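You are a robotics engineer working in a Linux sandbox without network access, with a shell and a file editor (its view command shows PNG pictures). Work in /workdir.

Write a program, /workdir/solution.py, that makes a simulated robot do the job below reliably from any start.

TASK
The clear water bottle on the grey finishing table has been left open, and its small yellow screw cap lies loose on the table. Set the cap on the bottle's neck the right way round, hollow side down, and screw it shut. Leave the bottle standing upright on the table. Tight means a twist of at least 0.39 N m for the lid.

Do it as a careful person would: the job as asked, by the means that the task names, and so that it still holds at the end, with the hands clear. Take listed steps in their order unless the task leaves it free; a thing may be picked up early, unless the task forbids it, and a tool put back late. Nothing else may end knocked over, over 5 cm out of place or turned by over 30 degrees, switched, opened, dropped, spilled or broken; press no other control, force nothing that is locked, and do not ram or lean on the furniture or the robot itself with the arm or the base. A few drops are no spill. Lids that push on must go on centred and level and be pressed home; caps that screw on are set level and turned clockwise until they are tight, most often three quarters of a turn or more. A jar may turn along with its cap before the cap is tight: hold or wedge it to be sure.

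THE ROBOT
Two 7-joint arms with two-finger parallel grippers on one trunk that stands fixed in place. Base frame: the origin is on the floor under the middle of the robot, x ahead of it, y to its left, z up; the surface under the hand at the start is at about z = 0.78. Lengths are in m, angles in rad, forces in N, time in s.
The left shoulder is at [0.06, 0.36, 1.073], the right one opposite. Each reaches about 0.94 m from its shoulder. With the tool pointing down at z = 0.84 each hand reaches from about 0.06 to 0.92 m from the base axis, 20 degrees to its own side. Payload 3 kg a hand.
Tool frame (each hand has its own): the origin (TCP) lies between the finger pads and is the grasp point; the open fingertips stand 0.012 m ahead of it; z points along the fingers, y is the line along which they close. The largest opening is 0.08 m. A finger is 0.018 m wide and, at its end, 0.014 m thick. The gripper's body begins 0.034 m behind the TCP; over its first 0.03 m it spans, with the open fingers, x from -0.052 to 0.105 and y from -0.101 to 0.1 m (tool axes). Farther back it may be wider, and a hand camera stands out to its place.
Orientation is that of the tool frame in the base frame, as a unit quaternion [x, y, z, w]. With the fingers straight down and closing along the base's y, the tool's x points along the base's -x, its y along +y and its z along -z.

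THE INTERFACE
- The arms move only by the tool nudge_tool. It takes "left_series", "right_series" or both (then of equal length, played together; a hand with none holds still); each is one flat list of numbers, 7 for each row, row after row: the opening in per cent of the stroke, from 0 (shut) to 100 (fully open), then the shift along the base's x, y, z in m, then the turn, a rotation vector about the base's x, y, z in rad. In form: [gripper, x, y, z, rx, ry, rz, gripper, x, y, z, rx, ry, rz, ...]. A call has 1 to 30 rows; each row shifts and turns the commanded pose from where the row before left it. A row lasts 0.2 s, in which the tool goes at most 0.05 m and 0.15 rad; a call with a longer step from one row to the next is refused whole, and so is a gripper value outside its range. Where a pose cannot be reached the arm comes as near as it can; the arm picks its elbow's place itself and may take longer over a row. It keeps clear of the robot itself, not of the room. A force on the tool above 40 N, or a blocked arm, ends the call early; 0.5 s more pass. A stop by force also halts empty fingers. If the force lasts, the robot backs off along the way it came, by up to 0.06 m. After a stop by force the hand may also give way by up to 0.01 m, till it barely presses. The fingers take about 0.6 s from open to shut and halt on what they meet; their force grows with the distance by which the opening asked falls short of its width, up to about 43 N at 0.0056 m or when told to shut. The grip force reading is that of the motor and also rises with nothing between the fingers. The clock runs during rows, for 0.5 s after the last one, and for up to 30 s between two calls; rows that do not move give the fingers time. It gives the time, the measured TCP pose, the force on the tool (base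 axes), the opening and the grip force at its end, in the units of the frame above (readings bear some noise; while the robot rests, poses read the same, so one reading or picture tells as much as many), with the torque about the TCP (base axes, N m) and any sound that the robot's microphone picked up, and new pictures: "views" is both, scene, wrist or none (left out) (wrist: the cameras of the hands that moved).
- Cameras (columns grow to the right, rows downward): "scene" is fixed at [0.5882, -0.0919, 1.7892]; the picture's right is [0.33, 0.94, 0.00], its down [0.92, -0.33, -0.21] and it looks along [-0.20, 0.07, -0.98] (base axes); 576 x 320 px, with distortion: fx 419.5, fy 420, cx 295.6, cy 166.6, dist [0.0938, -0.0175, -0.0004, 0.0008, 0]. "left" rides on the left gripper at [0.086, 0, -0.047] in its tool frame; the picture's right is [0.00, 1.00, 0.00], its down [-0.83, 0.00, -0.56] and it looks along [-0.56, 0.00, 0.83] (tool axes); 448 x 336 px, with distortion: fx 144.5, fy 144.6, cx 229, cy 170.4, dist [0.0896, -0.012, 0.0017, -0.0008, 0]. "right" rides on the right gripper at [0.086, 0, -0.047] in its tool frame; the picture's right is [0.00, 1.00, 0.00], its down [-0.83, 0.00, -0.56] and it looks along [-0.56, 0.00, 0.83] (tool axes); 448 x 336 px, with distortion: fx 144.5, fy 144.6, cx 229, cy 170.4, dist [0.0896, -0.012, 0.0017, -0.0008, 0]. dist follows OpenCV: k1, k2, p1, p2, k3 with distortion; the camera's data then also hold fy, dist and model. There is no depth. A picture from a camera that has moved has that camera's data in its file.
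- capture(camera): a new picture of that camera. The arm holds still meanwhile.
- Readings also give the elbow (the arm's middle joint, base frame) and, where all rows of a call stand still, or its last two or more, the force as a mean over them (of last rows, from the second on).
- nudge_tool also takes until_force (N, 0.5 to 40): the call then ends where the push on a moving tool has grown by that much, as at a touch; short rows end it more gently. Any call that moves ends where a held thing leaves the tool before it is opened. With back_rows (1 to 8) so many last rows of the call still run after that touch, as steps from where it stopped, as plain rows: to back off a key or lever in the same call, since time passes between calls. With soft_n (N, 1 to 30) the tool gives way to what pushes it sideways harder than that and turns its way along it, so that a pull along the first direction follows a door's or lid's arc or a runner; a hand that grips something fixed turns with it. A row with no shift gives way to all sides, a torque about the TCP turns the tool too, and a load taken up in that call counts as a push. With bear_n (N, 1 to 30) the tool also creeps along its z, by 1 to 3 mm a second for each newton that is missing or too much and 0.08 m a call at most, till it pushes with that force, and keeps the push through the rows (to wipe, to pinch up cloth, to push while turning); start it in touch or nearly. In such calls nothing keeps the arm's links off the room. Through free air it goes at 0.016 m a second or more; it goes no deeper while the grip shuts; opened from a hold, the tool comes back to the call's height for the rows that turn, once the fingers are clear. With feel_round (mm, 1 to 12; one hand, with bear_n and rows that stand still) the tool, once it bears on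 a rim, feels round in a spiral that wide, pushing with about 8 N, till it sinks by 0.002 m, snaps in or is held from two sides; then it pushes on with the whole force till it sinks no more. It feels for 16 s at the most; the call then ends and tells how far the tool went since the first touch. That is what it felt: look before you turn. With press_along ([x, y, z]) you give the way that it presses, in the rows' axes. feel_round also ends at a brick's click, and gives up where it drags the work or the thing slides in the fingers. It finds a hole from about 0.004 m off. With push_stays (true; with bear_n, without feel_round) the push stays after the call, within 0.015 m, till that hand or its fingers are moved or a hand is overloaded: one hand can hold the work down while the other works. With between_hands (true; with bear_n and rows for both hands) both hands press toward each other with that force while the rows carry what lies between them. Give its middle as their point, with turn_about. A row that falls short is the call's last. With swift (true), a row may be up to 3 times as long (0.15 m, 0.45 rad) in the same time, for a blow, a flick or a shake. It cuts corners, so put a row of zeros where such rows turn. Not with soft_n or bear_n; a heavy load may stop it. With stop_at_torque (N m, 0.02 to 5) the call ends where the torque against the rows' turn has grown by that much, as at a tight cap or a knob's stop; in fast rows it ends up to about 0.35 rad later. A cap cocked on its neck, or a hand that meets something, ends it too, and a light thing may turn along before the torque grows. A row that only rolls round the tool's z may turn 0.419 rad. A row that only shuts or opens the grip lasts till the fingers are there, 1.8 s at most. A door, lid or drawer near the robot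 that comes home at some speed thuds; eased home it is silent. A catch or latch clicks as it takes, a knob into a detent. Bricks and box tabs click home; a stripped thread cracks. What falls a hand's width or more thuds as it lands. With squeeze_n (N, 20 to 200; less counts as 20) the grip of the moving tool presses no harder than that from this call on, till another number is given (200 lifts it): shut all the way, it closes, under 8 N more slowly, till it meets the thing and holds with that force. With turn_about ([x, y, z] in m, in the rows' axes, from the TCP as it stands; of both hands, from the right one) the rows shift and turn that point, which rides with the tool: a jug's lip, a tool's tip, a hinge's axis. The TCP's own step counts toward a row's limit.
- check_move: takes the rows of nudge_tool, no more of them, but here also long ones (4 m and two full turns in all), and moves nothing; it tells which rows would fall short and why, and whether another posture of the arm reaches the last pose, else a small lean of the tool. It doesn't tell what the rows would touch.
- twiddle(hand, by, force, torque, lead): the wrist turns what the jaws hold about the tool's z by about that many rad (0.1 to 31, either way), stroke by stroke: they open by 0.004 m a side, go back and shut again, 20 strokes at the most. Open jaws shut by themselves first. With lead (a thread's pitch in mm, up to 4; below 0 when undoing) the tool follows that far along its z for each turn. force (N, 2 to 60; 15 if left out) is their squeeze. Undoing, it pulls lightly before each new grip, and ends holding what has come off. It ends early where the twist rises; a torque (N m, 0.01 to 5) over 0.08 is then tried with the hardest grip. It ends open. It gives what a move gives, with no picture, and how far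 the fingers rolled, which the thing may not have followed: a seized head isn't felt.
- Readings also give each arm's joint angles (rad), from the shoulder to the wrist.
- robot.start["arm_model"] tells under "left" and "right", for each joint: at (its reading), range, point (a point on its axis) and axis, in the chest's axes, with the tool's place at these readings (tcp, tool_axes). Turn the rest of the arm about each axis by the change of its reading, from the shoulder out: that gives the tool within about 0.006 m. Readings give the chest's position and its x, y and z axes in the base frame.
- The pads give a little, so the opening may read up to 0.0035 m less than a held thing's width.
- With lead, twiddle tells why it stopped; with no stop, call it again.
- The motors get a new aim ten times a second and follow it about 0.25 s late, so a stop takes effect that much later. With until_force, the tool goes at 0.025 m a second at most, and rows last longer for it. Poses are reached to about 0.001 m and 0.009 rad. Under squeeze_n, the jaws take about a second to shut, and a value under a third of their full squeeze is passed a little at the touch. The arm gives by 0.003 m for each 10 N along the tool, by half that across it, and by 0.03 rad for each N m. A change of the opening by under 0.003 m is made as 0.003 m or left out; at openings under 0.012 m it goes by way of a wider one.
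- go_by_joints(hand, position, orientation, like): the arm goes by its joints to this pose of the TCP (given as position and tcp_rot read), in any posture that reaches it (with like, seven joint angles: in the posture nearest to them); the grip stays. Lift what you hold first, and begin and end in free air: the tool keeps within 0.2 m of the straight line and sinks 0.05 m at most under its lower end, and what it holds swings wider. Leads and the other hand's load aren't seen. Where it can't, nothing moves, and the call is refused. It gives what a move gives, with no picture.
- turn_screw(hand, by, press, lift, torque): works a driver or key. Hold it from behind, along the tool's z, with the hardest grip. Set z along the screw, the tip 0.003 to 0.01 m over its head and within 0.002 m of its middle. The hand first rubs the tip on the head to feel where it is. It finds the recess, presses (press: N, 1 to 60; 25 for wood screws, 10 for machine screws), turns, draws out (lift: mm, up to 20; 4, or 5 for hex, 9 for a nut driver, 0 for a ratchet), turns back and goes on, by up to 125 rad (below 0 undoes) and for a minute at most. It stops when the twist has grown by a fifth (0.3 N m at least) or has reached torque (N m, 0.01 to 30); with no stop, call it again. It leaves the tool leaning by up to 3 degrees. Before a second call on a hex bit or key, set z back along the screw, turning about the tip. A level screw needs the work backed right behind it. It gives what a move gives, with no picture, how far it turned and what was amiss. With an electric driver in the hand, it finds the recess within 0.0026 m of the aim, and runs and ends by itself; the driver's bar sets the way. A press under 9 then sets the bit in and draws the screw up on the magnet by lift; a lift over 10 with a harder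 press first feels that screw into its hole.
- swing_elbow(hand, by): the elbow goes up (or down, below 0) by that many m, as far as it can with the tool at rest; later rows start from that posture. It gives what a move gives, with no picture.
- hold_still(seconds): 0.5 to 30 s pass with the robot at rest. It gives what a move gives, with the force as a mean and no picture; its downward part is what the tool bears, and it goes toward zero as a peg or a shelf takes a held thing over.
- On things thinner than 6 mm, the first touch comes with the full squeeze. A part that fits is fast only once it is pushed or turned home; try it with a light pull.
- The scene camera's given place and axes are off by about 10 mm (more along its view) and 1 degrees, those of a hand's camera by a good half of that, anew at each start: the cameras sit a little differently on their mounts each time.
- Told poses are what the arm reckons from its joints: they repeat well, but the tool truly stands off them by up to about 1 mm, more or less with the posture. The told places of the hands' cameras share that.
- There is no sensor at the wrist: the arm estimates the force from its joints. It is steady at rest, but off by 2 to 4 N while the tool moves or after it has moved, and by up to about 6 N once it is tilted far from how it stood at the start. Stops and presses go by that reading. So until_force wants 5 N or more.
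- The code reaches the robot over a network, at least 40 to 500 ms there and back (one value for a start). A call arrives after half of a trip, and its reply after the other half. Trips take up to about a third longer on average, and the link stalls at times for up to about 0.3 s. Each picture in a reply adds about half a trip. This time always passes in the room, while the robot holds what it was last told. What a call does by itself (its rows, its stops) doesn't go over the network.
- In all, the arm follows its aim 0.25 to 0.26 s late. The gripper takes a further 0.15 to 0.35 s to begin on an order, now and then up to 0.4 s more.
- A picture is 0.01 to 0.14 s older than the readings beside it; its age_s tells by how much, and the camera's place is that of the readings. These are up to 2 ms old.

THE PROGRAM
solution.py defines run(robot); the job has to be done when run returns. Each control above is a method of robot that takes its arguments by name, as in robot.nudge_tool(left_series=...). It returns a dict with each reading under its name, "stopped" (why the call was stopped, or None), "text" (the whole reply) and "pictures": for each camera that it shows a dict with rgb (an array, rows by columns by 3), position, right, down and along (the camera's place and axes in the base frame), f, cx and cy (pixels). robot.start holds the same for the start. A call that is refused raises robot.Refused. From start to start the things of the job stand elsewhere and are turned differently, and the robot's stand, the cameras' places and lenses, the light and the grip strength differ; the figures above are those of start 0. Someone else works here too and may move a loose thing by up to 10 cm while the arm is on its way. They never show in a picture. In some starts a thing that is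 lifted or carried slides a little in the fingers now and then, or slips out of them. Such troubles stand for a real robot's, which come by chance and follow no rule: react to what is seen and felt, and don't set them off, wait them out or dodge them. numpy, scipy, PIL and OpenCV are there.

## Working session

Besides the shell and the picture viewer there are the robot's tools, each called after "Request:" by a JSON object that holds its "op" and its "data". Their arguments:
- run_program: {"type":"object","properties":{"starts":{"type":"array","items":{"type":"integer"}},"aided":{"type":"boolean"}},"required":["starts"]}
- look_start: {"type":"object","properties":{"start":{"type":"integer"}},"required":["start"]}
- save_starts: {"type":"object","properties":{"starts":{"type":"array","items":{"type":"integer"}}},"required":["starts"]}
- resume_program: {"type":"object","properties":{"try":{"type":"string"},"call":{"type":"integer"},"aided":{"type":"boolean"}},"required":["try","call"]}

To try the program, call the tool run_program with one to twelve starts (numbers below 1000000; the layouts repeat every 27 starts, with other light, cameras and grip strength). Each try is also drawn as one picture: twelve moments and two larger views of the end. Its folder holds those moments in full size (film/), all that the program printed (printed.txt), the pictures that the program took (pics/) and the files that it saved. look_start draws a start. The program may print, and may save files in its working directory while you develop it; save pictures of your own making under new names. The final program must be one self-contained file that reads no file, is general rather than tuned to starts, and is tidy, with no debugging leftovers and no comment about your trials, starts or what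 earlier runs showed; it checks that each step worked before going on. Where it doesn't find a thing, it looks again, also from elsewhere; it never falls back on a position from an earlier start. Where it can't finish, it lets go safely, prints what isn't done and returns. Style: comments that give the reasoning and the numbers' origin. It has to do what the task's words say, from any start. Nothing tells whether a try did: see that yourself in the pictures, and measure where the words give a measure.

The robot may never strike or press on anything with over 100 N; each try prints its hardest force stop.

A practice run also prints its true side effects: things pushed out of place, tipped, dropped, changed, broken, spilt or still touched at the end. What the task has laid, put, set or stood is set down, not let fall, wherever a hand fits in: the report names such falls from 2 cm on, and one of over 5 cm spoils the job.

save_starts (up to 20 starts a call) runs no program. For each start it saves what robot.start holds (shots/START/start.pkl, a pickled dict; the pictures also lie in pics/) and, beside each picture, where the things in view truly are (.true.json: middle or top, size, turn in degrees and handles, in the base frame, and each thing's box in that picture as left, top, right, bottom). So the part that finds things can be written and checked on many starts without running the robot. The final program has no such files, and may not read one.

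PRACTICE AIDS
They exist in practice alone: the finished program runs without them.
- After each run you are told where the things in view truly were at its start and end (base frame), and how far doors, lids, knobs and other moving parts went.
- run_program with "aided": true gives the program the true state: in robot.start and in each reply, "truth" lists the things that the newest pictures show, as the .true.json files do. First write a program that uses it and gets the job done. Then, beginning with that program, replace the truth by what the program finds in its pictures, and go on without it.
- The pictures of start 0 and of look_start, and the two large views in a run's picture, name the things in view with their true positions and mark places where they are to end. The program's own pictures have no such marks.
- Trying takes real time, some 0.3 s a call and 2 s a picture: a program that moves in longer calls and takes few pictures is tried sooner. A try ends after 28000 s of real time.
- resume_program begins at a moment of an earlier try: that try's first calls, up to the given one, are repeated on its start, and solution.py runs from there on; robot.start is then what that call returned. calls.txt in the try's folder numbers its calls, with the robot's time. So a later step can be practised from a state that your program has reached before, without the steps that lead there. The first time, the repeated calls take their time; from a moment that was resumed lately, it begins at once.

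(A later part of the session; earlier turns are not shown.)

```bash
cd /workdir && ls && wc -l src/*.py && cat mk.sh && cat src/p0_head.py src/p1a_eyes.py
```

```text
__pycache__
dev
lay.py
layouts.json
mk.sh
mont.py
pics
pm.py
runs
shots
solution.py
src
start0
   64 src/p0_head.py
  181 src/p1a_eyes.py
  106 src/p1b_fits.py
  141 src/p2_arms.py
  316 src/p3_plan.py
  107 src/p4_body.py
  383 src/p5_job.py
 1298 total
#!/bin/sh
cd /workdir; cat src/p*.py > solution.py; [ "$1" = final ] || cat dev/hook.py >> solution.py; python -m py_compile solution.py && python -m pyflakes solution.py 2>/dev/null; wc -l solution.py
"""Screw the loose yellow cap onto the clear water bottle."""
import collections
import copy
import itertools

import cv2
import numpy as np
from scipy import ndimage, sparse
from scipy.optimize import least_squares
from scipy.spatial.transform import Rotation

HANDS = ("left", "right")
UP = np.array([0.0, 0.0, 1.0])

TABLE = 0.78
CAP_R, CAP_H = 0.0148, 0.0125
BOTTLE_R, BOTTLE_H = 0.0375, 0.258
RING_R, RING_Z = 0.015, TABLE + 0.2445
LABEL_Z = (TABLE + 0.085, TABLE + 0.15)
FLASK_R, FLASK_H = 0.038, 0.252
FLASK_PROFILE = ((0.01, 0.030), (0.05, 0.031), (0.10, 0.028), (0.16, 0.034), (0.21, 0.020), (0.245, 0.019))
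FLASK_OUTLINE = ((0.003, 0.031), (0.02, 0.035), (0.05, 0.0345), (0.135, 0.036), (0.152, 0.037), (0.17, 0.036),
                 (0.225, 0.022), (0.245, 0.0215), (0.252, 0.019))
CLUTTER_H = 0.06
SHAPES = {"bottle": ((BOTTLE_R, TABLE + 0.195), (0.028, TABLE + 0.222), (0.018, TABLE + 0.265)),
          "flask": ((FLASK_R + 0.002, TABLE + 0.19), (0.033, TABLE + 0.212), (0.025, TABLE + FLASK_H)),
          "cap": ((CAP_R, TABLE + CAP_H),)}

SEATED_Z = TABLE + BOTTLE_H
CARRY_Z = {"bottle": TABLE + 0.25, "flask": TABLE + 0.24}
CARRY_WIDTH = {"bottle": 0.028, "flask": 0.0455}
SURVEY_PLACES = ((0.42, 0.21, 1.22), (0.66, 0.21, 1.2), (0.55, 0.45, 1.22), (0.52, 0.14, 1.3))
LEAD = 0.0035 / (2 * np.pi)
TOUCH = 6
LIFT = 0.03
CAP_SQUEEZE = 25
TIGHT = 0.39
SIGHTINGS = ((0.1, 0, 0), (0.1, 0, 1), (0.01, -0.04, 1), (0.01, 0.07, 0.4), (0, 0, 0), (0.01, -0.04, -0.4),
             (0.01, 0.06, -1), (0.1, 0, -1))
OPEN, CAP_OPEN = 0.08, 0.056
CLEAR, ROOMY = 0.02, 0.05
SLACK = 0.15
LEEWAY = 0.04
TRAVEL_Z = TABLE + 0.33

CELL = 0.002
GRID_X, GRID_Y = np.arange(0.15, 1.10, CELL), np.arange(-0.65, 0.80, CELL)


def unit(v):
    return v / np.linalg.norm(v, axis=-1, keepdims=True)


def at(xy, z):
    return np.array([xy[0], xy[1], z], float)


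def turn(rotvec):
    return Rotation.from_rotvec(rotvec).as_matrix()


def turn_between(a, b):
    return Rotation.from_matrix(b @ np.swapaxes(a, -1, -2)).as_rotvec()


Found = collections.namedtuple("Found", "xy score")


class View:
    def __init__(self, camera, picture):
        self.camera = camera
        self.told_place = np.array(picture["position"], float)
        self.told_axes = Rotation.from_matrix(np.array([picture[k] for k in ("right", "down", "along")]).T).as_matrix()
        self.focal = np.array([picture["f"], picture.get("fy", picture["f"])], float)
        self.middle = np.array([picture["cx"], picture["cy"]], float)
        self.dist = np.array(picture.get("dist", np.zeros(5)), float)
        self.correct(np.zeros(6))
        rgb = np.asarray(picture["rgb"], np.float32)[..., :3]
        self.size = np.array(rgb.shape[1::-1])
        self.glare = rgb.min(2) > 249
        top = rgb.max(2)
        grey = (top - rgb.min(2) < 0.25 * top) & (top >= np.percentile(top, 60)) & (top < 250)
        cast = np.median(rgb[grey], axis=0) if grey.any() else np.ones(3, np.float32)
        self.rgb = rgb * (cast.mean() / cast)
        r, g, b = np.moveaxis(self.rgb, 2, 0)
        self.yellow = np.minimum(r, g) - b
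        self.level = self.rgb.max(2) + 15
        self.purple = (np.minimum(r, b) - g > 0.08 * self.level) & (b - g > 0.2 * self.level)
        self.violet = 100 * (b - g) / self.level

    def correct(self, mount):
        self.place = self.told_place + self.told_axes @ mount[:3]
        self.axes = self.told_axes @ turn(mount[3:])

    def project(self, points):
        c = (points - self.place) @ self.axes
        depth = np.maximum(c[..., 2], 1e-3)
        x, y = c[..., 0] / depth, c[..., 1] / depth
        r2 = np.minimum(x * x + y * y, 5.0)
        k1, k2, p1, p2, k3 = self.dist
        radial = 1 + r2 * (k1 + r2 * (k2 + r2 * k3))
        u = x * radial + 2 * p1 * x * y + p2 * (r2 + 2 * x * x)
        v = y * radial + 2 * p2 * x * y + p1 * (r2 + 2 * y * y)
        uv = np.stack([u, v], -1) * self.focal + self.middle
        return np.where(c[..., 2:] > 1e-3, uv, -1e4)

    def on_plane(self, uv, z):
        matrix = np.array([[self.focal[0], 0, self.middle[0]], [0, self.focal[1], self.middle[1]], [0, 0, 1]])
        x, y = cv2.undistortPoints(np.array(uv, float).reshape(1, 1, 2), matrix, self.dist).ravel()
        ray = self.axes @ [x, y, 1]
        return self.place + ray * (z - self.place[2]) / min(ray[2], -1e-6)

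    def shows(self, uv, border=0):
        return np.all((uv >= border) & (uv <= self.size - 1 - border), axis=-1)

    def sample(self, image, uv):
        uv = np.clip(uv, -1e4, 1e4).astype(np.float32)
        flat = uv if uv.ndim == 3 else uv.reshape(1, -1, 2)
        return cv2.remap(image.astype(np.float32), flat, None, cv2.INTER_LINEAR).reshape(uv.shape[:-1])

    def grid_pixels(self, z, step=1):
        x, y = np.meshgrid(GRID_X[::step], GRID_Y[::step], indexing="ij")
        return self.project(np.stack([x, y, np.full_like(x, z)], -1))


def circle(centre, radius, count=48, axis=UP):
    a = unit(np.cross(axis, [1.0, 0, 0] if abs(axis[0]) < 0.9 else [0, 1.0, 0]))
    angle = np.arange(count)[:, None] * 2 * np.pi / count
    return centre + radius * (np.cos(angle) * a + np.sin(angle) * np.cross(axis, a))


def rims(middle, axis=UP, grown=0):
    return np.vstack([circle(middle + s * (CAP_H / 2 + grown) * axis, CAP_R + grown, 120, axis) for s in (-1, 1)])


def band(inner, outer, cell=CELL):
    n = int(np.ceil(outer / cell))
    r = cell * np.hypot(*np.mgrid[-n:n + 1, -n:n + 1])
    kernel = ((r >= inner) & (r <= outer)).astype(np.float32)
    return kernel / kernel.sum()


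def peaks(score, least, count=4, step=1):
    score, found = score.copy(), []
    while len(found) < count and score.max() > least:
        i, j = np.unravel_index(score.argmax(), score.shape)
        found.append((np.array([GRID_X[i * step], GRID_Y[j * step]]), float(score[i, j])))
        n = int(0.04 / (CELL * step))
        score[max(i - n, 0):i + n + 1, max(j - n, 0):j + n + 1] = -np.inf
    return found


def pooled(views, spot):
    findings = [(xy, score * (0.3 if view.camera == "scene" else 1)) for view in views for xy, score in spot(view)]
    best = Found(None, 0)
    for here, _ in findings:
        places, scores = (np.array(a) for a in zip(*(f for f in findings if np.linalg.norm(f[0] - here) < 0.03)))
        middle = np.average(places, axis=0, weights=scores ** 2)
        score = np.sum(scores / (1 + np.sum((places - middle) ** 2, 1) / 0.015 ** 2))
        best = max(best, Found(middle, score), key=lambda found: found.score)
    return best


def spot_caps(view, z=TABLE + CAP_H / 2):
    tint, found = view.yellow / view.level, []
    for least in (0.3, 0.19, 0.11):
        count, labels, stats, middles = cv2.connectedComponentsWithStats((tint > least).astype(np.uint8))
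        for k in 1 + np.flatnonzero(stats[1:, 4] >= 6):
            place = view.on_plane(middles[k], z)
            if not (GRID_X[0] < place[0] < GRID_X[-1] and GRID_Y[0] < place[1] < GRID_Y[-1]) \
                    or any(np.linalg.norm(place[:2] - xy) < 0.02 for xy, _ in found):
                continue
            outline = view.project(rims(place))
            expected = cv2.contourArea(cv2.convexHull(outline.astype(np.float32)))
            hull = cv2.convexHull(np.argwhere(labels == k).astype(np.float32))
            if 0.6 < stats[k, 4] / max(expected, 1) < 1.8 and stats[k, 4] > 0.85 * cv2.contourArea(hull) \
                    and view.shows(outline).all():
                around = view.sample(tint, view.project(circle(place, 2.2 * CAP_R)))
                contrast = np.percentile(tint[labels == k], 75) - 2 * np.median(np.abs(around))
                if contrast > 0.1:
                    found.append((place[:2], float(contrast)))
    return found


def spot_rings(view):
    uv = view.grid_pixels(RING_Z)
    tint = view.sample(np.clip(view.yellow / view.level, 0, 0.4), uv)
    on = cv2.filter2D(tint, -1, band(RING_R - 0.003, RING_R + 0.002))
    inside = cv2.filter2D(tint, -1, band(0, RING_R - 0.008))
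    outside = cv2.filter2D(tint, -1, band(RING_R + 0.007, RING_R + 0.014))
    return peaks(np.where(view.shows(uv, 4), on - 0.7 * inside - 1.5 * outside, 0), 0.025)


def spot_flask(views):
    step, votes = 2, 0
    for view in views:
        hits = [cv2.filter2D(view.sample(view.purple, view.grid_pixels(TABLE + h, step)), -1,
                             band(0.6 * r, r, CELL * step)) for h, r in FLASK_PROFILE]
        votes = votes + np.mean(hits, axis=0) ** 2 * (0.3 if view.camera == "scene" else 1)
    found = peaks(cv2.GaussianBlur(votes, (0, 0), 1), 0.25, 1, step)
    return found[0][0] if found else None


def bare_table(views, things):
    x, y = np.meshgrid(GRID_X, GRID_Y, indexing="ij")
    seeds = np.zeros(x.shape, bool)
    for xy in things.values():
        seeds |= np.abs(np.hypot(x - xy[0], y - xy[1]) - 0.055) < 0.01
    patches = []
    for view in views:
        smooth = cv2.GaussianBlur(view.rgb, (0, 0), 1.2)
        light = np.log(smooth.mean(2) + 10)
        slope = np.hypot(cv2.Sobel(light, -1, 1, 0), cv2.Sobel(light, -1, 0, 1)) / 8
        calm = (slope < 0.014) & (np.ptp(smooth, axis=2) < 0.13 * smooth.max(2)) & ~view.glare
        hidden = (view.purple | view.glare).astype(np.uint8)
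        for radius, top in SHAPES["bottle"] if "bottle" in things else ():
            ends = np.vstack([circle(at(things["bottle"], z), radius + 0.004) for z in (TABLE, top)])
            cv2.fillConvexPoly(hidden, cv2.convexHull(view.project(ends).astype(np.int32)), 1)
        hidden[int(view.middle[1] + 0.33 * view.focal[1]):] = 1
        labels = cv2.connectedComponents(ndimage.binary_opening(calm).astype(np.uint8), connectivity=4)[1]
        uv = view.grid_pixels(TABLE)
        inside = view.shows(uv, 2) & (view.sample(ndimage.maximum_filter(hidden, 9), uv) == 0)
        patches.append((labels, inside, tuple(np.round(uv[inside]).astype(int).T[::-1])))
    seen = sum(inside.astype(int) for _, inside, _ in patches)
    for _ in range(3):
        yes = np.zeros(x.shape, int)
        for labels, inside, pixels in patches:
            hits = np.bincount(labels[pixels][seeds[inside]], minlength=labels.max() + 1)
            hits[0] = 0
            cells = np.bincount(labels[pixels], minlength=labels.max() + 1)
            table = ((hits >= 100) & ((hits == hits.max()) | (hits > 0.5 * cells)))[labels]
            yes[inside] += ndimage.minimum_filter(ndimage.maximum_filter(table, 7), 5)[pixels]
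        seeds = (yes >= 2) | (yes > 0.4 * seen)
    parts, _ = ndimage.label(ndimage.minimum_filter((yes >= 2) & (yes > 0.4 * seen), 5))
    outline = np.zeros(x.shape, np.uint8)
    main = np.bincount(parts.ravel())[parts] * (parts > 0) > 0.15 ** 2 / CELL ** 2
    if main.any():
        cv2.fillConvexPoly(outline, cv2.convexHull(np.argwhere(main)[:, ::-1].astype(np.int32)), 1)
    outline = ndimage.maximum_filter(outline, 5) > 0
    unseen = (yes == 0) & (seen < 2)
    for name, xy in things.items():
        unseen |= np.hypot(x - xy[0], y - xy[1]) < SHAPES[name][0][0] + 0.02
    bare = (seeds | ~outline)[tuple(ndimage.distance_transform_edt(unseen, return_indices=True)[1])]
    lumps, _ = ndimage.label(ndimage.binary_opening(outline & ~bare, iterations=2))
    return outline & ((lumps == 0) | (np.bincount(lumps.ravel())[lumps] < 0.075 ** 2 / CELL ** 2)), outline
```

```bash
cd /workdir && cat src/p1b_fits.py src/p2_arms.py
```

```text
Fit = collections.namedtuple("Fit", "values support")


def fit_outline(view, image, shape, guess, doubt, towards=None, ridge=False, reach=6):
    angles = np.linspace(-np.pi, np.pi, 48, endpoint=False)
    if towards is not None:
        ends = view.project(shape(guess).mean(0) + np.array([0 * towards, 0.002 * towards]))
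        angles = np.arctan2(*(ends[1] - ends[0])[::-1]) + np.linspace(-1.8, 1.8, 36)
    normals = np.stack([np.cos(angles), np.sin(angles)], -1)

    def outline(values):
        uv = view.project(shape(values))
        return uv[(uv @ normals.T).argmax(0)]

    values, doubt = np.array(guess, float), np.array(doubt, float)
    for span in (reach, reach, max(reach / 2, 4), 4, 3, 3, 3):
        points, across = outline(values), np.arange(-span, span + 0.1, 0.5)
        profiles = view.sample(image, points[:, None] + normals[:, None] * across[:, None])
        if ridge:
            signal = profiles - np.maximum(profiles[:, :1], profiles[:, -1:])
            strength = signal.max(1)
        else:
            signal = -np.gradient(profiles, axis=1)
            strength = profiles[:, :3].mean(1) - profiles[:, -3:].mean(1)
        signal = np.clip(signal, 0, None) ** 2 + 1e-9
        offsets = signal @ across / signal.sum(1)
        slopes = np.stack([np.sum((outline(values + 0.05 * step) - points) * normals, 1) / 0.05
                           for step in np.diag(doubt)], 1)
        trust = np.clip(strength / max(np.median(strength), 5), 0, 1) * view.shows(points, span)
        change = np.zeros(len(values))
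        for scale in span, span / 3, span / 6:
            weights = (trust / (1 + ((offsets - slopes @ change) / scale) ** 2) / 0.5) ** 2
            change = np.linalg.solve(slopes.T * weights @ slopes + np.eye(len(values)),
                                     slopes.T * weights @ offsets - (values - guess) / doubt)
        values = values + change * doubt
    return Fit(values, np.mean((strength > 8) & (np.abs(offsets) < 0.9) & view.shows(points, 2)))


def nearest(findings, xy, reach):
    close = [(score, place) for place, score in findings if np.linalg.norm(place - xy) < reach]
    return max(close, key=lambda f: f[0])[1] if close else None


def measure_ring(view, near, reach=0.03):
    rough = nearest(spot_rings(view), near, reach)
    if rough is None:
        return None
    fit = fit_outline(view, view.yellow, lambda v: circle(at(v, RING_Z), v[2], 120), [*rough, RING_R],
                      [0.01, 0.01, 0.001], unit(at(view.place[:2] - rough, 0)), ridge=True, reach=4)
    view.fit = fit
    return fit.values[:2] if fit.support > 0.6 and abs(fit.values[2] - RING_R) < 0.002 else None


def measure_cap(view, near, z=TABLE + CAP_H / 2, reach=0.03):
    rough = nearest(spot_caps(view, z), near, reach)
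    if rough is None:
        return None
    towards = unit(at(rough - view.place[:2], 0)) if z > RING_Z else None
    fit = fit_outline(view, view.yellow, lambda v: rims(at(v, z), grown=v[2]), [*rough, 0], [0.01, 0.01, 0.0005],
                      towards)
    view.fit = fit
    return fit.values[:2] if fit.support > 0.6 and abs(fit.values[2]) < 0.0015 else None


def measure_flask(view, near, reach=0.03):
    def shape(v):
        return np.vstack([circle(at(v, TABLE + height), radius + v[2], 72) for height, radius in FLASK_OUTLINE])

    rough = near if reach < 0.05 else spot_flask([view])
    if rough is None:
        return None
    fit = fit_outline(view, view.violet, shape, [*rough, 0], [0.02, 0.02, 0.001], reach=16)
    view.fit = fit
    return fit.values[:2] if fit.support > 0.3 and np.linalg.norm(fit.values[:2] - near) < reach else None


def measure_held_cap(view, tcp, axes, middle, lean):
    frame = turn([0, -lean, 0])

    def shape(v):
        return rims(tcp + axes @ (middle + frame @ v[:3]), axes @ turn([0, v[3], 0]) @ frame[:, 2], v[4])

    fit = fit_outline(view, view.yellow, shape, np.zeros(5), [0.003, 0.001, 0.006, 0.1, 0.0005], reach=14)
    view.fit = fit
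    return fit.values[[0, 2, 3]] if fit.support > 0.5 else None


def hollow_side_up(view, middle):
    face = np.vstack([circle(middle + CAP_H / 2 * UP, k * 0.16 * CAP_R, 6 * k) for k in range(1, 6)])
    dark, light = np.percentile(view.sample(view.rgb[..., :2].mean(2), view.project(face)), [15, 80])
    return dark < 0.85 * light


def fit_mount(sightings):
    pixels = [view.project(at(xy, RING_Z)) for view, xy in sightings]

    def misses(values):
        for view, _ in sightings:
            view.correct(values[:6])
        seen = [view.project(at(values[6:], RING_Z)) - uv for (view, _), uv in zip(sightings, pixels)]
        return np.r_[np.ravel(seen) / 0.2, values[:3] / 0.008, values[3:6] / 0.008]

    fit = least_squares(misses, np.r_[np.zeros(6), np.mean([xy for _, xy in sightings], 0)], x_scale=0.01)
    return fit.x[:6], fit.x[6:], 0.2 * np.abs(misses(fit.x)[:-6]).max()


def spin(axis, angle):
    """Rotation matrices about one axis for an array of angles."""
    k = np.cross(np.eye(3), axis)
    angle = np.asarray(angle)[..., None, None]
    return np.eye(3) + np.sin(angle) * k + (1 - np.cos(angle)) * (k @ k)


def apply(matrix, v):
    return (matrix @ v[..., None])[..., 0]


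def angle_about(axis, u, v):
    return np.arctan2(np.cross(u, v) @ axis, np.sum(u * v, -1) - (u @ axis) * (v @ axis))


def two_angles(first, second, u, v, sign):
    a, b = v @ first, u @ second
    rest = np.sum(u * u, -1) - a * a - b * b
    via = a[..., None] * first + b[..., None] * second \
        + (sign * np.sqrt(np.where(rest > 0, rest, np.nan)))[..., None] * np.cross(first, second)
    return angle_about(first, via, v), angle_about(second, u, via)


def tool_axes(heading, lean, flipped=False):
    axes = turn(UP * heading) @ turn([0, -lean, 0]) @ np.diag([-1.0, 1, -1])
    return axes @ np.diag([-1.0, -1, 1]) if flipped else axes


class Arm:
    def __init__(self, hand, start):
        model = start["arm_model"][hand]
        chest, origin = np.array(start["chest axes"]).T, np.array(start["chest position"])
        self.rest = np.array(model["at"])
        self.low, self.high = np.array(model["range"]).T
        self.points = np.array(model["point"]) @ chest.T + origin
        self.axes = unit(np.array(model["axis"]) @ chest.T)
        self.tcp = chest @ model["tcp"] + origin
        self.tool = Rotation.from_matrix(chest @ np.array(model["tool_axes"]).T).as_matrix()
        self.shoulder = self.points[0]
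        self.hand, self.home = hand, self.rest
        self.parked = self.partner = None
        self.side = 1 if hand == "left" else -1
        shoulder, upper, elbow, wrist = self.points[[0, 2, 3, 4]]
        back = self.axes[4] * np.sign(self.axes[4] @ (elbow - wrist))
        inner = -self.side * self.axes[5]
        balls = [(2, shoulder + f * (upper - shoulder), 0.07) for f in (0.4, 0.7, 1)]
        balls += [(3, elbow + s * self.axes[3], 0.062) for s in (-0.05, 0.05)]
        balls += [(4, wrist + a * back + b * inner, r) for a, b, r in (
            (0.384, 0, 0.062), (0.32, 0, 0.06), (0.26, 0, 0.058), (0.21, 0.02, 0.052), (0.16, 0.06, 0.042),
            (0.11, 0.075, 0.04), (0.06, 0.078, 0.044), (0, 0.078, 0.05), (0.14, 0.02, 0.035))]
        balls += [(5, wrist + b * inner, 0.052) for b in (0.03, -0.015)]
        self.hand_from = len(balls) + 3
        motor = self.tcp - 0.207 * self.tool[:, 2]
        balls += [(5, (wrist + motor) / 2, 0.052), (5, motor - 0.005 * self.tool[:, 2], 0.05),
                  (5, motor + 0.04 * self.tool[:, 2], 0.048)]
        hand_balls = [(0, 0, -0.125, 0.047), (0, 0.06, -0.125, 0.028), (0, -0.06, -0.125, 0.028),
                      (-0.033, 0, -0.066, 0.02), (0.088, 0, -0.056, 0.023), (0.062, 0, -0.085, 0.016)]
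        hand_balls += [(0, y, -0.069, 0.035) for y in (-0.07, -0.035, 0, 0.035, 0.07)]
        hand_balls += [(0, y, -0.051, 0.019) for y in (-0.087, 0.087)]
        balls += [(6, self.tcp + self.tool @ b[:3], b[3]) for b in hand_balls]
        self.ball_links = np.array([b[0] for b in balls])
        self.ball_middles = np.array([b[1] for b in balls])
        self.radii = np.array([b[2] for b in balls] + [0.016, 0.016, 0.011, 0.011])

    def links(self, q):
        rotation, shift, rotations, shifts = np.eye(3), np.zeros(3), [], []
        for i in range(7):
            joint = spin(self.axes[i], q[..., i] - self.rest[i])
            shift = shift + apply(rotation, self.points[i] - joint @ self.points[i])
            rotation = rotation @ joint
            rotations.append(rotation)
            shifts.append(shift)
        return np.stack(rotations, -3), np.stack(shifts, -2)

    def pose(self, q):
        rotations, shifts = self.links(q)
        return rotations[..., 6, :, :] @ self.tcp + shifts[..., 6, :], rotations[..., 6, :, :] @ self.tool

    def balls(self, q, opening):
        rotations, shifts = self.links(q)
        fingers = [(0, s * (opening / 2 + out), z) for out, z in ((0.012, -0.019), (0.007, 0.002)) for s in (-1, 1)]
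        middles = np.vstack([self.ball_middles, self.tcp + np.array(fingers) @ self.tool.T])
        links = np.r_[self.ball_links, [6] * 4]
        return apply(rotations[..., links, :, :], middles) + shifts[..., links, :]

    def obstacle(self, q, opening):
        middles = self.balls(q, opening).reshape(-1, 3)
        return middles, np.resize(self.radii, len(middles))

    def slack(self, q):
        straight = q[..., 3] - 0.5
        return np.minimum(np.minimum(q - self.low, self.high - q).min(-1), straight)

    def postures(self, positions, orientations, roll=0):
        rolls = np.arange(self.low[6] + SLACK + roll, self.high[6] - SLACK - roll, 0.12)
        index = np.repeat(np.arange(len(positions)), len(rolls))
        q7 = np.tile(rolls, len(positions))
        shoulder, elbow, wrist = self.points[[0, 3, 4]]
        link6 = orientations[index] @ self.tool.T @ spin(self.axes[6], self.rest[6] - q7)
        span = positions[index] + link6 @ (wrist - self.tcp) - shoulder
        upper, fore = np.linalg.norm(shoulder - elbow), np.linalg.norm(wrist - elbow)
        cosine = (upper ** 2 + fore ** 2 - np.sum(span ** 2, -1)) / (2 * upper * fore)
        index, q7, link6, span, cosine = (a[np.abs(cosine) < 1] for a in (index, q7, link6, span, cosine))
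        t4 = angle_about(self.axes[3], wrist - elbow, shoulder - elbow) % (2 * np.pi) - np.arccos(cosine)
        joint4 = spin(self.axes[3], t4)
        seen_from_6 = apply(np.swapaxes(link6, 1, 2), -span)
        seen_from_4 = np.swapaxes(joint4, 1, 2) @ (shoulder - elbow) + elbow - wrist
        found = []
        for wrist_sign in (1, -1):
            t5, t6 = two_angles(self.axes[4], self.axes[5], seen_from_6, seen_from_4, wrist_sign)
            link3 = link6 @ np.swapaxes(joint4 @ spin(self.axes[4], t5) @ spin(self.axes[5], t6), 1, 2)
            for shoulder_sign in (1, -1):
                t1, t2 = two_angles(self.axes[0], self.axes[1], np.tile(self.axes[2], (len(t4), 1)),
                                    link3 @ self.axes[2], shoulder_sign)
                joint3 = np.swapaxes(spin(self.axes[0], t1) @ spin(self.axes[1], t2), 1, 2) @ link3
                t3 = angle_about(self.axes[2], self.axes[3], joint3 @ self.axes[3])
                found.append(np.stack([t1, t2, t3, t4, t5, t6, q7 - self.rest[6]], -1) + self.rest)
        q = self.low + (np.vstack(found) - self.low) % (2 * np.pi)
        good = self.slack(q) > SLACK
        return q[good], np.tile(index, 4)[good]

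    def follow(self, q, position, orientation, steps):
        start, axes = self.pose(q)
        rotvec = turn_between(axes, orientation)
        path, missed = [], np.zeros(len(q))
        for k in np.arange(1, steps + 1) / steps:
            aim, aim_axes = start + k * (position - start), turn(k * rotvec) @ axes
            for _ in range(3):
                rotations, shifts = self.links(q)
                tcp = rotations[:, 6] @ self.tcp + shifts[:, 6]
                error = np.hstack([aim - tcp, turn_between(rotations[:, 6] @ self.tool, aim_axes)])
                joint_axes = apply(rotations, self.axes)
                lever = tcp[:, None] - apply(rotations, self.points) - shifts
                jacobian = np.concatenate([np.cross(joint_axes, lever), joint_axes], -1)
                weights = np.linalg.solve(np.swapaxes(jacobian, 1, 2) @ jacobian + 1e-5 * np.eye(6), error[..., None])
                q = q + np.clip((jacobian @ weights)[..., 0], -0.4, 0.4)
            missed = np.maximum(missed, np.linalg.norm(error, axis=1))
            path.append(q)
        return np.array(path), missed < 0.003
```

```bash
cd /workdir && cat src/p3_plan.py src/p4_body.py
```

```text
class Room:
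    def __init__(self, bare, table, things, clutter_top=TABLE + CLUTTER_H, under_cap=TABLE):
        self.things, self.clutter_top, self.under_cap = things, clutter_top, under_cap
        self.to_clutter = CELL * ndimage.distance_transform_edt(bare | ~table)
        self.to_edge = CELL * ndimage.distance_transform_edt(table)
        self.to_table = CELL * ndimage.distance_transform_edt(~table)

    @classmethod
    def unknown(cls):
        ahead = np.broadcast_to(GRID_X[:, None] > 0.25, (len(GRID_X), len(GRID_Y)))
        return cls(~ahead, ahead, {}, TABLE + BOTTLE_H + 0.014)

    def but(self, **things):
        other = copy.copy(self)
        other.things = {name: xy for name, xy in {**self.things, **things}.items() if xy is not None}
        return other

    @staticmethod
    def look_up(grid, xy):
        i = np.clip(np.round((xy[..., 0] - GRID_X[0]) / CELL), 0, len(GRID_X) - 1).astype(int)
        j = np.clip(np.round((xy[..., 1] - GRID_Y[0]) / CELL), 0, len(GRID_Y) - 1).astype(int)
        return grid[i, j]

    def floor_space(self, xy, but=None):
        space = self.look_up(self.to_clutter, xy)
        for name, place in self.things.items():
            if name != but:
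                space = np.minimum(space, np.linalg.norm(xy - place, axis=-1) - SHAPES[name][0][0])
        return space

    def passable(self, name, goals):
        here = self.things[name]
        way = here + np.linspace(0, 1, 30)[:, None, None] * (goals - here)
        needed = min(SHAPES[name][0][0] + 0.012, self.floor_space(here, name) - 0.003)
        return self.floor_space(way, name).min(0) > needed

    def clearance(self, arm, q, opening, handling=None, other=None):
        middles, radii = arm.balls(q, opening), arm.radii
        xy, z = middles[..., :2], middles[..., 2]
        gap = np.hypot(self.look_up(self.to_clutter, xy), np.maximum(z - self.clutter_top, 0)) - radii + 0.014
        gap[..., :-4] = np.minimum(gap, z - radii - TABLE + 0.016)[..., :-4]
        for name, place in self.things.items():
            part = slice(0, arm.hand_from if name == handling else None)
            for radius, top in SHAPES[name]:
                aside = np.maximum(np.linalg.norm(xy - place, axis=-1) - radius, 0)
                gap[..., part] = np.minimum(gap, np.hypot(aside, np.maximum(z - top, 0)) - radii)[..., part]
        known = np.maximum(0.3 - self.look_up(self.to_table, xy), 0.5 - np.linalg.norm(xy - arm.shoulder[:2], axis=-1))
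        gap = np.minimum(gap, np.minimum(known, xy[..., 0] + 0.17)).min(-1)
        trunk = np.linalg.norm(middles - np.clip(middles, [-1, -0.25, 0], [0, 0.25, 1.1]), axis=-1) - 0.13 - radii
        gap = np.minimum(gap, trunk[..., 8:].min(-1))
        own = np.linalg.norm(middles[..., arm.hand_from:, None, :] - middles[..., None, :9, :], axis=-1)
        gap = np.minimum(gap, (own - radii[arm.hand_from:, None] - radii[:9]).min((-1, -2)))
        if other is not None:
            squares = np.sum(middles ** 2, -1)[..., None] + np.sum(other[0] ** 2, -1) - 2 * middles @ other[0].T
            gap = np.minimum(gap, (np.sqrt(np.maximum(squares, 0)) - radii[:, None] - other[1]).min((-1, -2)) - 0.005)
        return gap


Path = collections.namedtuple("Path", "cost clearance hand axes places postures swept")
Plan = collections.namedtuple("Plan", "cost paths")


def worry(clearance):
    return 2 * np.clip((ROOMY - clearance) / (ROOMY - CLEAR), 0, None) ** 2


def cheapest(plans):
    return min(filter(None, plans), key=lambda plan: plan.cost, default=None)


def plan_path(room, arm, options, opening, handling=None, other=None, near=None, roll=0, turned=lambda axes: ()):
    costs, axes, places = (np.array(column) for column in zip(*options))
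    q, index = arm.postures(places[:, 0], axes, roll)
    if not len(q):
        return None
    clear = room.clearance(arm, q, opening, handling, other)
    change = (q - (arm.home if near is None else near)) * [1, 1, 1, 0.3, 1, 0.3, 0.3]
    cost = costs[index] + 0.06 * np.linalg.norm(change, axis=1) + 3 * np.clip(0.35 - arm.slack(q), 0, None)
    order = np.array([k for k in np.argsort(cost + worry(clear)) if clear[k] > CLEAR])
    for first in range(0, min(len(order), 120), 30):
        pick = order[first:first + 30]
        way, tool = places[index[pick]], axes[index[pick]]
        postures, legs = [q[pick]], []
        for leg in range(1, way.shape[1]):
            length = np.linalg.norm(way[:, leg] - way[:, leg - 1], axis=1).max()
            legs.append(arm.follow(postures[-1], way[:, leg], tool, int(length / 0.03) + 1))
            postures.append(legs[-1][0][-1])
        legs += [arm.follow(q[pick], way[:, 0], aim, 4) for aim in turned(tool)]
        steps = np.vstack([q[pick][None]] + [steps for steps, _ in legs])
        least = np.minimum(clear[pick], room.clearance(arm, steps, opening, handling, arm.partner).min(0))
        good = np.all([arm.slack(steps).min(0) > SLACK, least > CLEAR, *(reached for _, reached in legs)], axis=0)
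        if good.any():
            total = np.where(good, cost[pick] + worry(least), np.inf)
            k = total.argmin()
            return Path(total[k], least[k], arm.hand, tool[k], way[k], np.array(postures)[:, k], steps[:, k])
    return None


def make_arms(start):
    arms = {hand: Arm(hand, start) for hand in HANDS}
    for arm in arms.values():
        option = 0, tool_axes(0, 0), [np.array([0.4, 0.5 * arm.side, 1.26])]
        arm.parked = plan_path(Room.unknown(), arm, [option], OPEN).postures[0]
    for arm, other in itertools.permutations(arms.values()):
        arm.partner = other.obstacle(other.parked, OPEN)
    return arms


def bearing(arm, xy):
    return np.arctan2(xy[1] - arm.shoulder[1], xy[0] - arm.shoulder[0])


def from_above(arm, place, lean, swings, cost=0, onward=()):
    inward = unit(at(arm.shoulder - place, 0))
    options = []
    for heading in bearing(arm, place) + np.radians(swings):
        axes = tool_axes(heading, abs(lean), lean > 0)
        look = place + 0.02 * UP - 0.045 * axes[:, 2]
        for back in (0, 0.07):
            entry = at(look + back * inward, max(TRAVEL_Z, look[2] + 0.06))
            options.append((cost + 0.3 * back, axes, [*onward, place, place + 0.02 * UP, look, entry]))
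    return options


def lean_of(axes):
    return np.arccos(np.clip(-axes[2, 2], -1, 1)) * np.sign(axes[2, 0])


def grip_above_cap(lean):
    return 0.012 * np.cos(lean) + 0.007 * abs(np.sin(lean)) - CAP_H / 2


def stroke_of(lean):
    return np.interp(abs(lean), [0, 0.35, 1.0], [1.2, 0.6, 0.4])


def tilt_of(lean):
    return turn([0, -0.25 if lean > 0.1 else 0.25, 0])


def plan_sighting(room, arm):
    ring, options = at(room.things["bottle"], RING_Z), []
    outward = unit(at(ring - arm.shoulder, 0))
    for lean in np.radians([0, 20, 40, 60]):
        for swing in np.radians([-30, 0, 30]):
            axes = tool_axes(bearing(arm, ring) + swing, lean, lean > 0)
            for short in 0, 0.05, 0.1, 0.15:
                near = ring + 0.02 * UP - (0.05 + short) * axes[:, 2]
                options.append((lean ** 2 + 20 * short, axes, [near, near + 0.04 * outward, near - 0.1 * axes[:, 2]]))
    return plan_path(room, arm, options, OPEN, roll=1.2)


def plan_pick(room, arm, lean, xy):
    place, room = at(xy, room.under_cap + CAP_H / 2 + grip_above_cap(lean)), room.but(cap=None)
    if room.under_cap > TABLE:
        room.clutter_top = room.under_cap - 0.015
    options = from_above(arm, place, lean, range(-180, 180, 15), 1.5 * lean ** 2 + 0.4 * (lean < 0))
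    return plan_path(room, arm, options, CAP_OPEN)


def plan_seat(room, arm, lean, near=None):
    options = from_above(arm, at(room.things["bottle"], SEATED_Z + grip_above_cap(lean)), lean, range(-180, 180, 30))
    return plan_path(room.but(cap=None), arm, options, CAP_OPEN, "bottle", near=near,
                     turned=lambda axes: [axes @ tilt_of(lean)])


def plan_turning(room, giver, taker, lean):
    spots = np.stack(np.meshgrid(GRID_X[::25], GRID_Y[::25]), -1).reshape(-1, 2)
    spread = np.minimum(np.minimum(room.look_up(room.to_edge, spots), room.floor_space(spots)), 0.13)
    for spot in spots[np.argsort(0.3 * np.linalg.norm(spots - [0.55, 0], axis=1) - spread)[:6]]:
        for z, swing in itertools.product((TABLE + 0.22, TABLE + 0.38), (0, 0.5, -0.5)):
            cap, level = at(spot, z), tool_axes(swing - giver.side * np.pi / 2, np.pi / 2)
            tcp = cap - grip_above_cap(lean) * level[:, 2]
            rolled = [level @ turn([0, 0, roll]) @ turn([0, lean, 0]) for roll in np.arange(8) * np.pi / 4]
            give = plan_path(room, giver, [(0, axes, [tcp, tcp - 0.06 * axes[:, 2]]) for axes in rolled], CAP_OPEN)
            if give:
                facing = give.axes @ turn([0, np.pi - lean, 0])
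                options = [(0, facing @ turn([0, 0, roll]), [cap, cap + 0.1 * level[:, 2]]) for roll in (1.571, -1.571)]
                arm = [part[:giver.hand_from] for part in giver.obstacle(give.postures[0], CAP_OPEN)]
                take = plan_path(room, taker, options, CAP_OPEN, other=arm)
                if take and give.cost + take.cost < 1.5:
                    return give, take
    return None


def plan_setting(room, arms):
    best = None
    for lean in np.radians([0, 15, 25, -15, 35, 45, 55]):
        for arm in arms.values():
            if (best is None or best.cost > 1.5 * lean ** 2 + 0.25) and plan_seat(room, arm, lean):
                pick = plan_pick(room, arm, lean, room.things["cap"])
                seat = pick and plan_seat(room, arm, lean, pick.postures[-1])
                best = cheapest([best, seat and Plan(pick.cost + seat.cost, {"pick": pick, "seat": seat})])
    return best


def plan_hold(room, arm, other):
    xy, options = room.things["bottle"], []
    for heading in bearing(arm, xy) + np.radians(range(-110, 111, 10)):
        for flipped, height in (False, 0.16), (True, 0.125):
            axes = tool_axes(heading, np.pi / 2, flipped)
            grip = at(xy, TABLE + height) - 0.0075 * axes[:, 2]
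            entry = at(grip - 0.1 * axes[:, 2], TRAVEL_Z + 0.04)
            options.append((0.2 * flipped, axes, [grip, grip - 0.065 * axes[:, 2], entry]))
    return plan_path(room.but(cap=None), arm, options, OPEN, "bottle", other)


def plan_screwing(room, arms):
    place, best = at(room.things["bottle"], SEATED_Z + 0.005), None
    for lean in np.radians([0, 20, 40, 60, 75]):
        for capper, holder in (arms["left"], arms["right"]), (arms["right"], arms["left"]):
            if best is None or best.cost > 0.6 * lean + 0.25:
                options = from_above(capper, place, lean, (-30, -15, 0, 15, 30), 0.6 * lean)
                screw = plan_path(room, capper, options, CAP_OPEN, "bottle",
                                  turned=lambda axes: [turn(way * stroke_of(lean) * UP) @ axes for way in (1, -1)])
                hold = screw and plan_hold(room, holder, capper.obstacle(screw.swept[::2], CAP_OPEN))
                best = cheapest([best, hold and Plan(hold.cost + screw.cost, {"hold": hold, "screw": screw})])
    return best


def plan_carry(room, arms, name, goal):
    goal, best = at(goal, CARRY_Z[name]), None
    for lean in np.radians([0, 20, 40, 60]):
        for arm in arms.values():
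            if best is None or best.cost > 0.5 * lean ** 2 + 0.15:
                options = from_above(arm, at(room.things[name], goal[2]), lean, range(-90, 91, 30), 0.5 * lean ** 2,
                                     onward=[goal, goal + 0.07 * UP, goal])
                best = cheapest([best, plan_path(room.but(**{name: None}), arm, options, OPEN)])
    return best


def free_spots(room, name, passing=True):
    radius = SHAPES[name][0][0]
    spots = np.vstack([circle(at(room.things[name], 0), 0.035 * k, 8 + 4 * k)[:, :2] for k in range(1, 10)])
    return spots[(room.floor_space(spots, name) > radius + 0.02) & (room.look_up(room.to_edge, spots) > radius + 0.005)
                 & (room.passable(name, spots) | (not passing))]


def plan_return(room, arms, name, home):
    spots = np.vstack([home, circle(at(home, 0), 0.015, 8)[:, :2], circle(at(home, 0), 0.03, 12)[:, :2]])
    steady = room.look_up(room.to_edge, spots) >= min(SHAPES[name][0][0] + 0.005, room.look_up(room.to_edge, home))
    return next(filter(None, (plan_carry(room, arms, name, spot)
                              for spot in spots[steady & room.passable(name, spots)])), None)


def plan_laying(room, arm, lean, near):
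    room = room.but(cap=near)
    room.under_cap = TABLE
    spots = free_spots(room, "cap", passing=False)
    spots = spots[np.minimum(room.floor_space(spots, "cap"), room.look_up(room.to_edge, spots)) > 0.06]
    return next(filter(None, (plan_pick(room, arm, lean, spot) for spot in spots[::2])), None)


def plan_in_place(room, arms, budget=np.inf):
    screwing = plan_screwing(room, arms)
    if screwing is None or screwing.cost > budget:
        return None
    setting = plan_setting(room, arms) if "cap" in room.things else Plan(0, {})
    return setting and Plan(setting.cost + screwing.cost, {**setting.paths, **screwing.paths})


def plan_making_way(room, arms, name, plan_rest, best, ideal_cost):
    for spot in free_spots(room, name):
        distance = np.linalg.norm(spot - room.things[name])
        cost = 1.2 + 1.0 * (distance > LEEWAY) + 2 * distance
        budget = best.cost - cost - 0.3 if best else np.inf
        if budget < ideal_cost:
            break
        rest = plan_rest(room.but(**{name: spot}), budget)
        carry = rest and plan_carry(room, arms, name, spot)
        best = cheapest([best, carry and Plan(cost + carry.cost + rest.cost, {name: carry, **rest.paths})])
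    return best


def plan_job(room, arms):
    def in_place(room, budget=np.inf):
        return plan_in_place(room, arms, budget)

    def moving_bottle(room, best):
        picks = (plan_pick(room.but(bottle=None), arm, lean, room.things["cap"])
                 for lean in np.radians([0, 25, 45]) for arm in arms.values()) if "cap" in room.things else ()
        pick = cheapest(picks)
        return plan_making_way(room, arms, "bottle", in_place, best, pick.cost + 0.4) if pick else best

    best = in_place(room)
    if best and best.cost < 2:
        return best
    best = moving_bottle(room, best)
    if "flask" in room.things:
        ideal = in_place(room.but(flask=None))
        if ideal:
            best = plan_making_way(room, arms, "flask", in_place, best, ideal.cost)
    return best


def plan_travel(room, arm, start, goal, opening, other):
    def least_gap(a, b):
        along = np.linspace(0, 1, int(np.abs(b - a).max() / 0.07) + 2)[:, None, None]
        return room.clearance(arm, a + along * (b - a), opening, other=other).min(0)

    ends = room.clearance(arm, np.array([start, goal]), opening, other=other)
    if ends[1] < 0.005:
        return None
    straight, chance = least_gap(start[None], goal[None]), np.random.default_rng(0)
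    for needed in np.minimum([ROOMY - 0.004, CLEAR + 0.01, CLEAR - 0.005], ends.min() - [0.004, 0.008, 0.012]):
        if straight > needed:
            return [goal]
        for middle, spread in ((start + goal) / 2, 0.25), ((start + goal) / 2, 0.5), (arm.home, 0.4), (arm.home, 0.8):
            vias = middle + spread * chance.normal(size=(400, 7))
            vias = vias[(arm.slack(vias) > 2 * SLACK) & (room.clearance(arm, vias, opening, other=other) > ROOMY)][:100]
            if len(vias):
                vias = vias[np.minimum(least_gap(start, vias), least_gap(vias, goal)) > needed]
            if len(vias):
                return [min(vias, key=lambda q: np.linalg.norm(q - start) + np.linalg.norm(q - goal)), goal]
    return None


class Trouble(Exception):
    pass


class Shifted(Trouble):
    pass


class Dropped(Trouble):
    pass


class Body:
    def __init__(self, robot):
        self.robot = robot
        self.now = robot.start
        self.arms = make_arms(robot.start)
        self.opening = {hand: min(robot.start[hand + "_width"], OPEN) for hand in HANDS}
        self.mounts = {}
        self.trails = {}

    def call(self, control, **arguments):
        try:
            self.now = getattr(self.robot, control)(**arguments)
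        except self.robot.Refused as refusal:
            raise Trouble(f"{control} was refused: {refusal}") from None
        if "left the tool" in (self.now["stopped"] or ""):
            raise Dropped("what was held has left the fingers")
        return self.now

    def pose(self, hand):
        return np.array(self.now[hand + "_position"]), Rotation.from_quat(self.now[hand + "_tcp_rot"]).as_matrix()

    def joints(self, hand):
        return np.array(self.now[hand + "_joint angles"])

    def width(self, hand):
        return self.now[hand + "_width"]

    def look(self, camera):
        view = View(camera, self.robot.capture(camera=camera)["pictures"][camera])
        view.correct(self.mounts.get(camera, np.zeros(6)))
        return view

    def rows(self, hand, steps, **options):
        grip = 100 * self.opening[hand] / OPEN
        series = [float(value) for step in steps for value in (grip, *step)]
        return self.call("nudge_tool", **{hand + "_series": series}, **options)["stopped"]

    def jaws(self, hand, opening, squeeze=200):
        self.opening[hand] = opening
        self.rows(hand, np.zeros((2, 6)), squeeze_n=squeeze)
        return self.width(hand)

    def move(self, hand, position, axes=None, speed=0.2, **options):
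        here, axes_now = self.pose(hand)
        whole = np.r_[position - here, turn_between(axes_now, axes_now if axes is None else axes)]
        count = int(1.6 * max(np.linalg.norm(whole[:3]) / (0.2 * speed), np.linalg.norm(whole[3:]) / 0.14)) + 1
        shares = np.diff(1 - np.cos(np.linspace(0, np.pi, count + 1))) / 2
        for first in range(0, count, 30):
            stopped = self.rows(hand, np.outer(shares[first:first + 30], whole), **options)
            if stopped:
                raise Trouble(f"the {hand} hand was stopped: {stopped}")
        if np.linalg.norm(self.pose(hand)[0] - position) > 0.006:
            raise Trouble(f"the {hand} hand fell short of its aim")

    def advance(self, hand, position, axes=None, speed=0.2, **options):
        self.trails.setdefault(hand, []).append(self.pose(hand))
        self.move(hand, position, axes, speed, **options)

    def withdraw(self, hand, keep=0):
        while len(self.trails.get(hand, ())) > keep:
            self.move(hand, *self.trails[hand].pop())
        if not keep:
            self.trails.pop(hand, None)

    def touch_down(self, hand, depth, force=TOUCH):
        return self.rows(hand, [[0, 0, -0.002, 0, 0, 0]] * int(np.ceil(depth / 0.002)), until_force=force) is not None

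    def travel(self, hand, goal, room):
        arm, other = self.arms[hand], self.arms[HANDS[hand == "left"]]
        obstacle = other.balls(self.joints(other.hand), OPEN), other.radii
        for _ in range(20):
            q = self.joints(hand)
            if np.abs(goal - q).max() < 0.08:
                return
            way = plan_travel(room, arm, q, goal, OPEN, obstacle)
            if way is None:
                break
            hops = np.ceil(np.abs(way[0] - q).max() / 0.7)
            like = q + (way[0] - q) / hops
            position, axes = arm.pose(like)
            stopped = self.call("go_by_joints", hand=hand, position=position.tolist(), like=like.tolist(),
                                orientation=Rotation.from_matrix(axes).as_quat().tolist())["stopped"]
            if stopped:
                raise Trouble(f"the {hand} arm was stopped: {stopped}")
            if hops == 1 and len(way) == 1 and np.abs(goal - self.joints(hand)).max() < 0.25:
                return
        raise Trouble(f"the {hand} arm found no way to its next posture")

    def go_to(self, hand, position, axes, room):
        path = plan_path(room, self.arms[hand], [(0, axes, [position])], OPEN)
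        if path is None:
            raise Trouble(f"the {hand} arm has no clear posture at {np.round(position, 2)}")
        self.travel(hand, path.postures[0], room)
```

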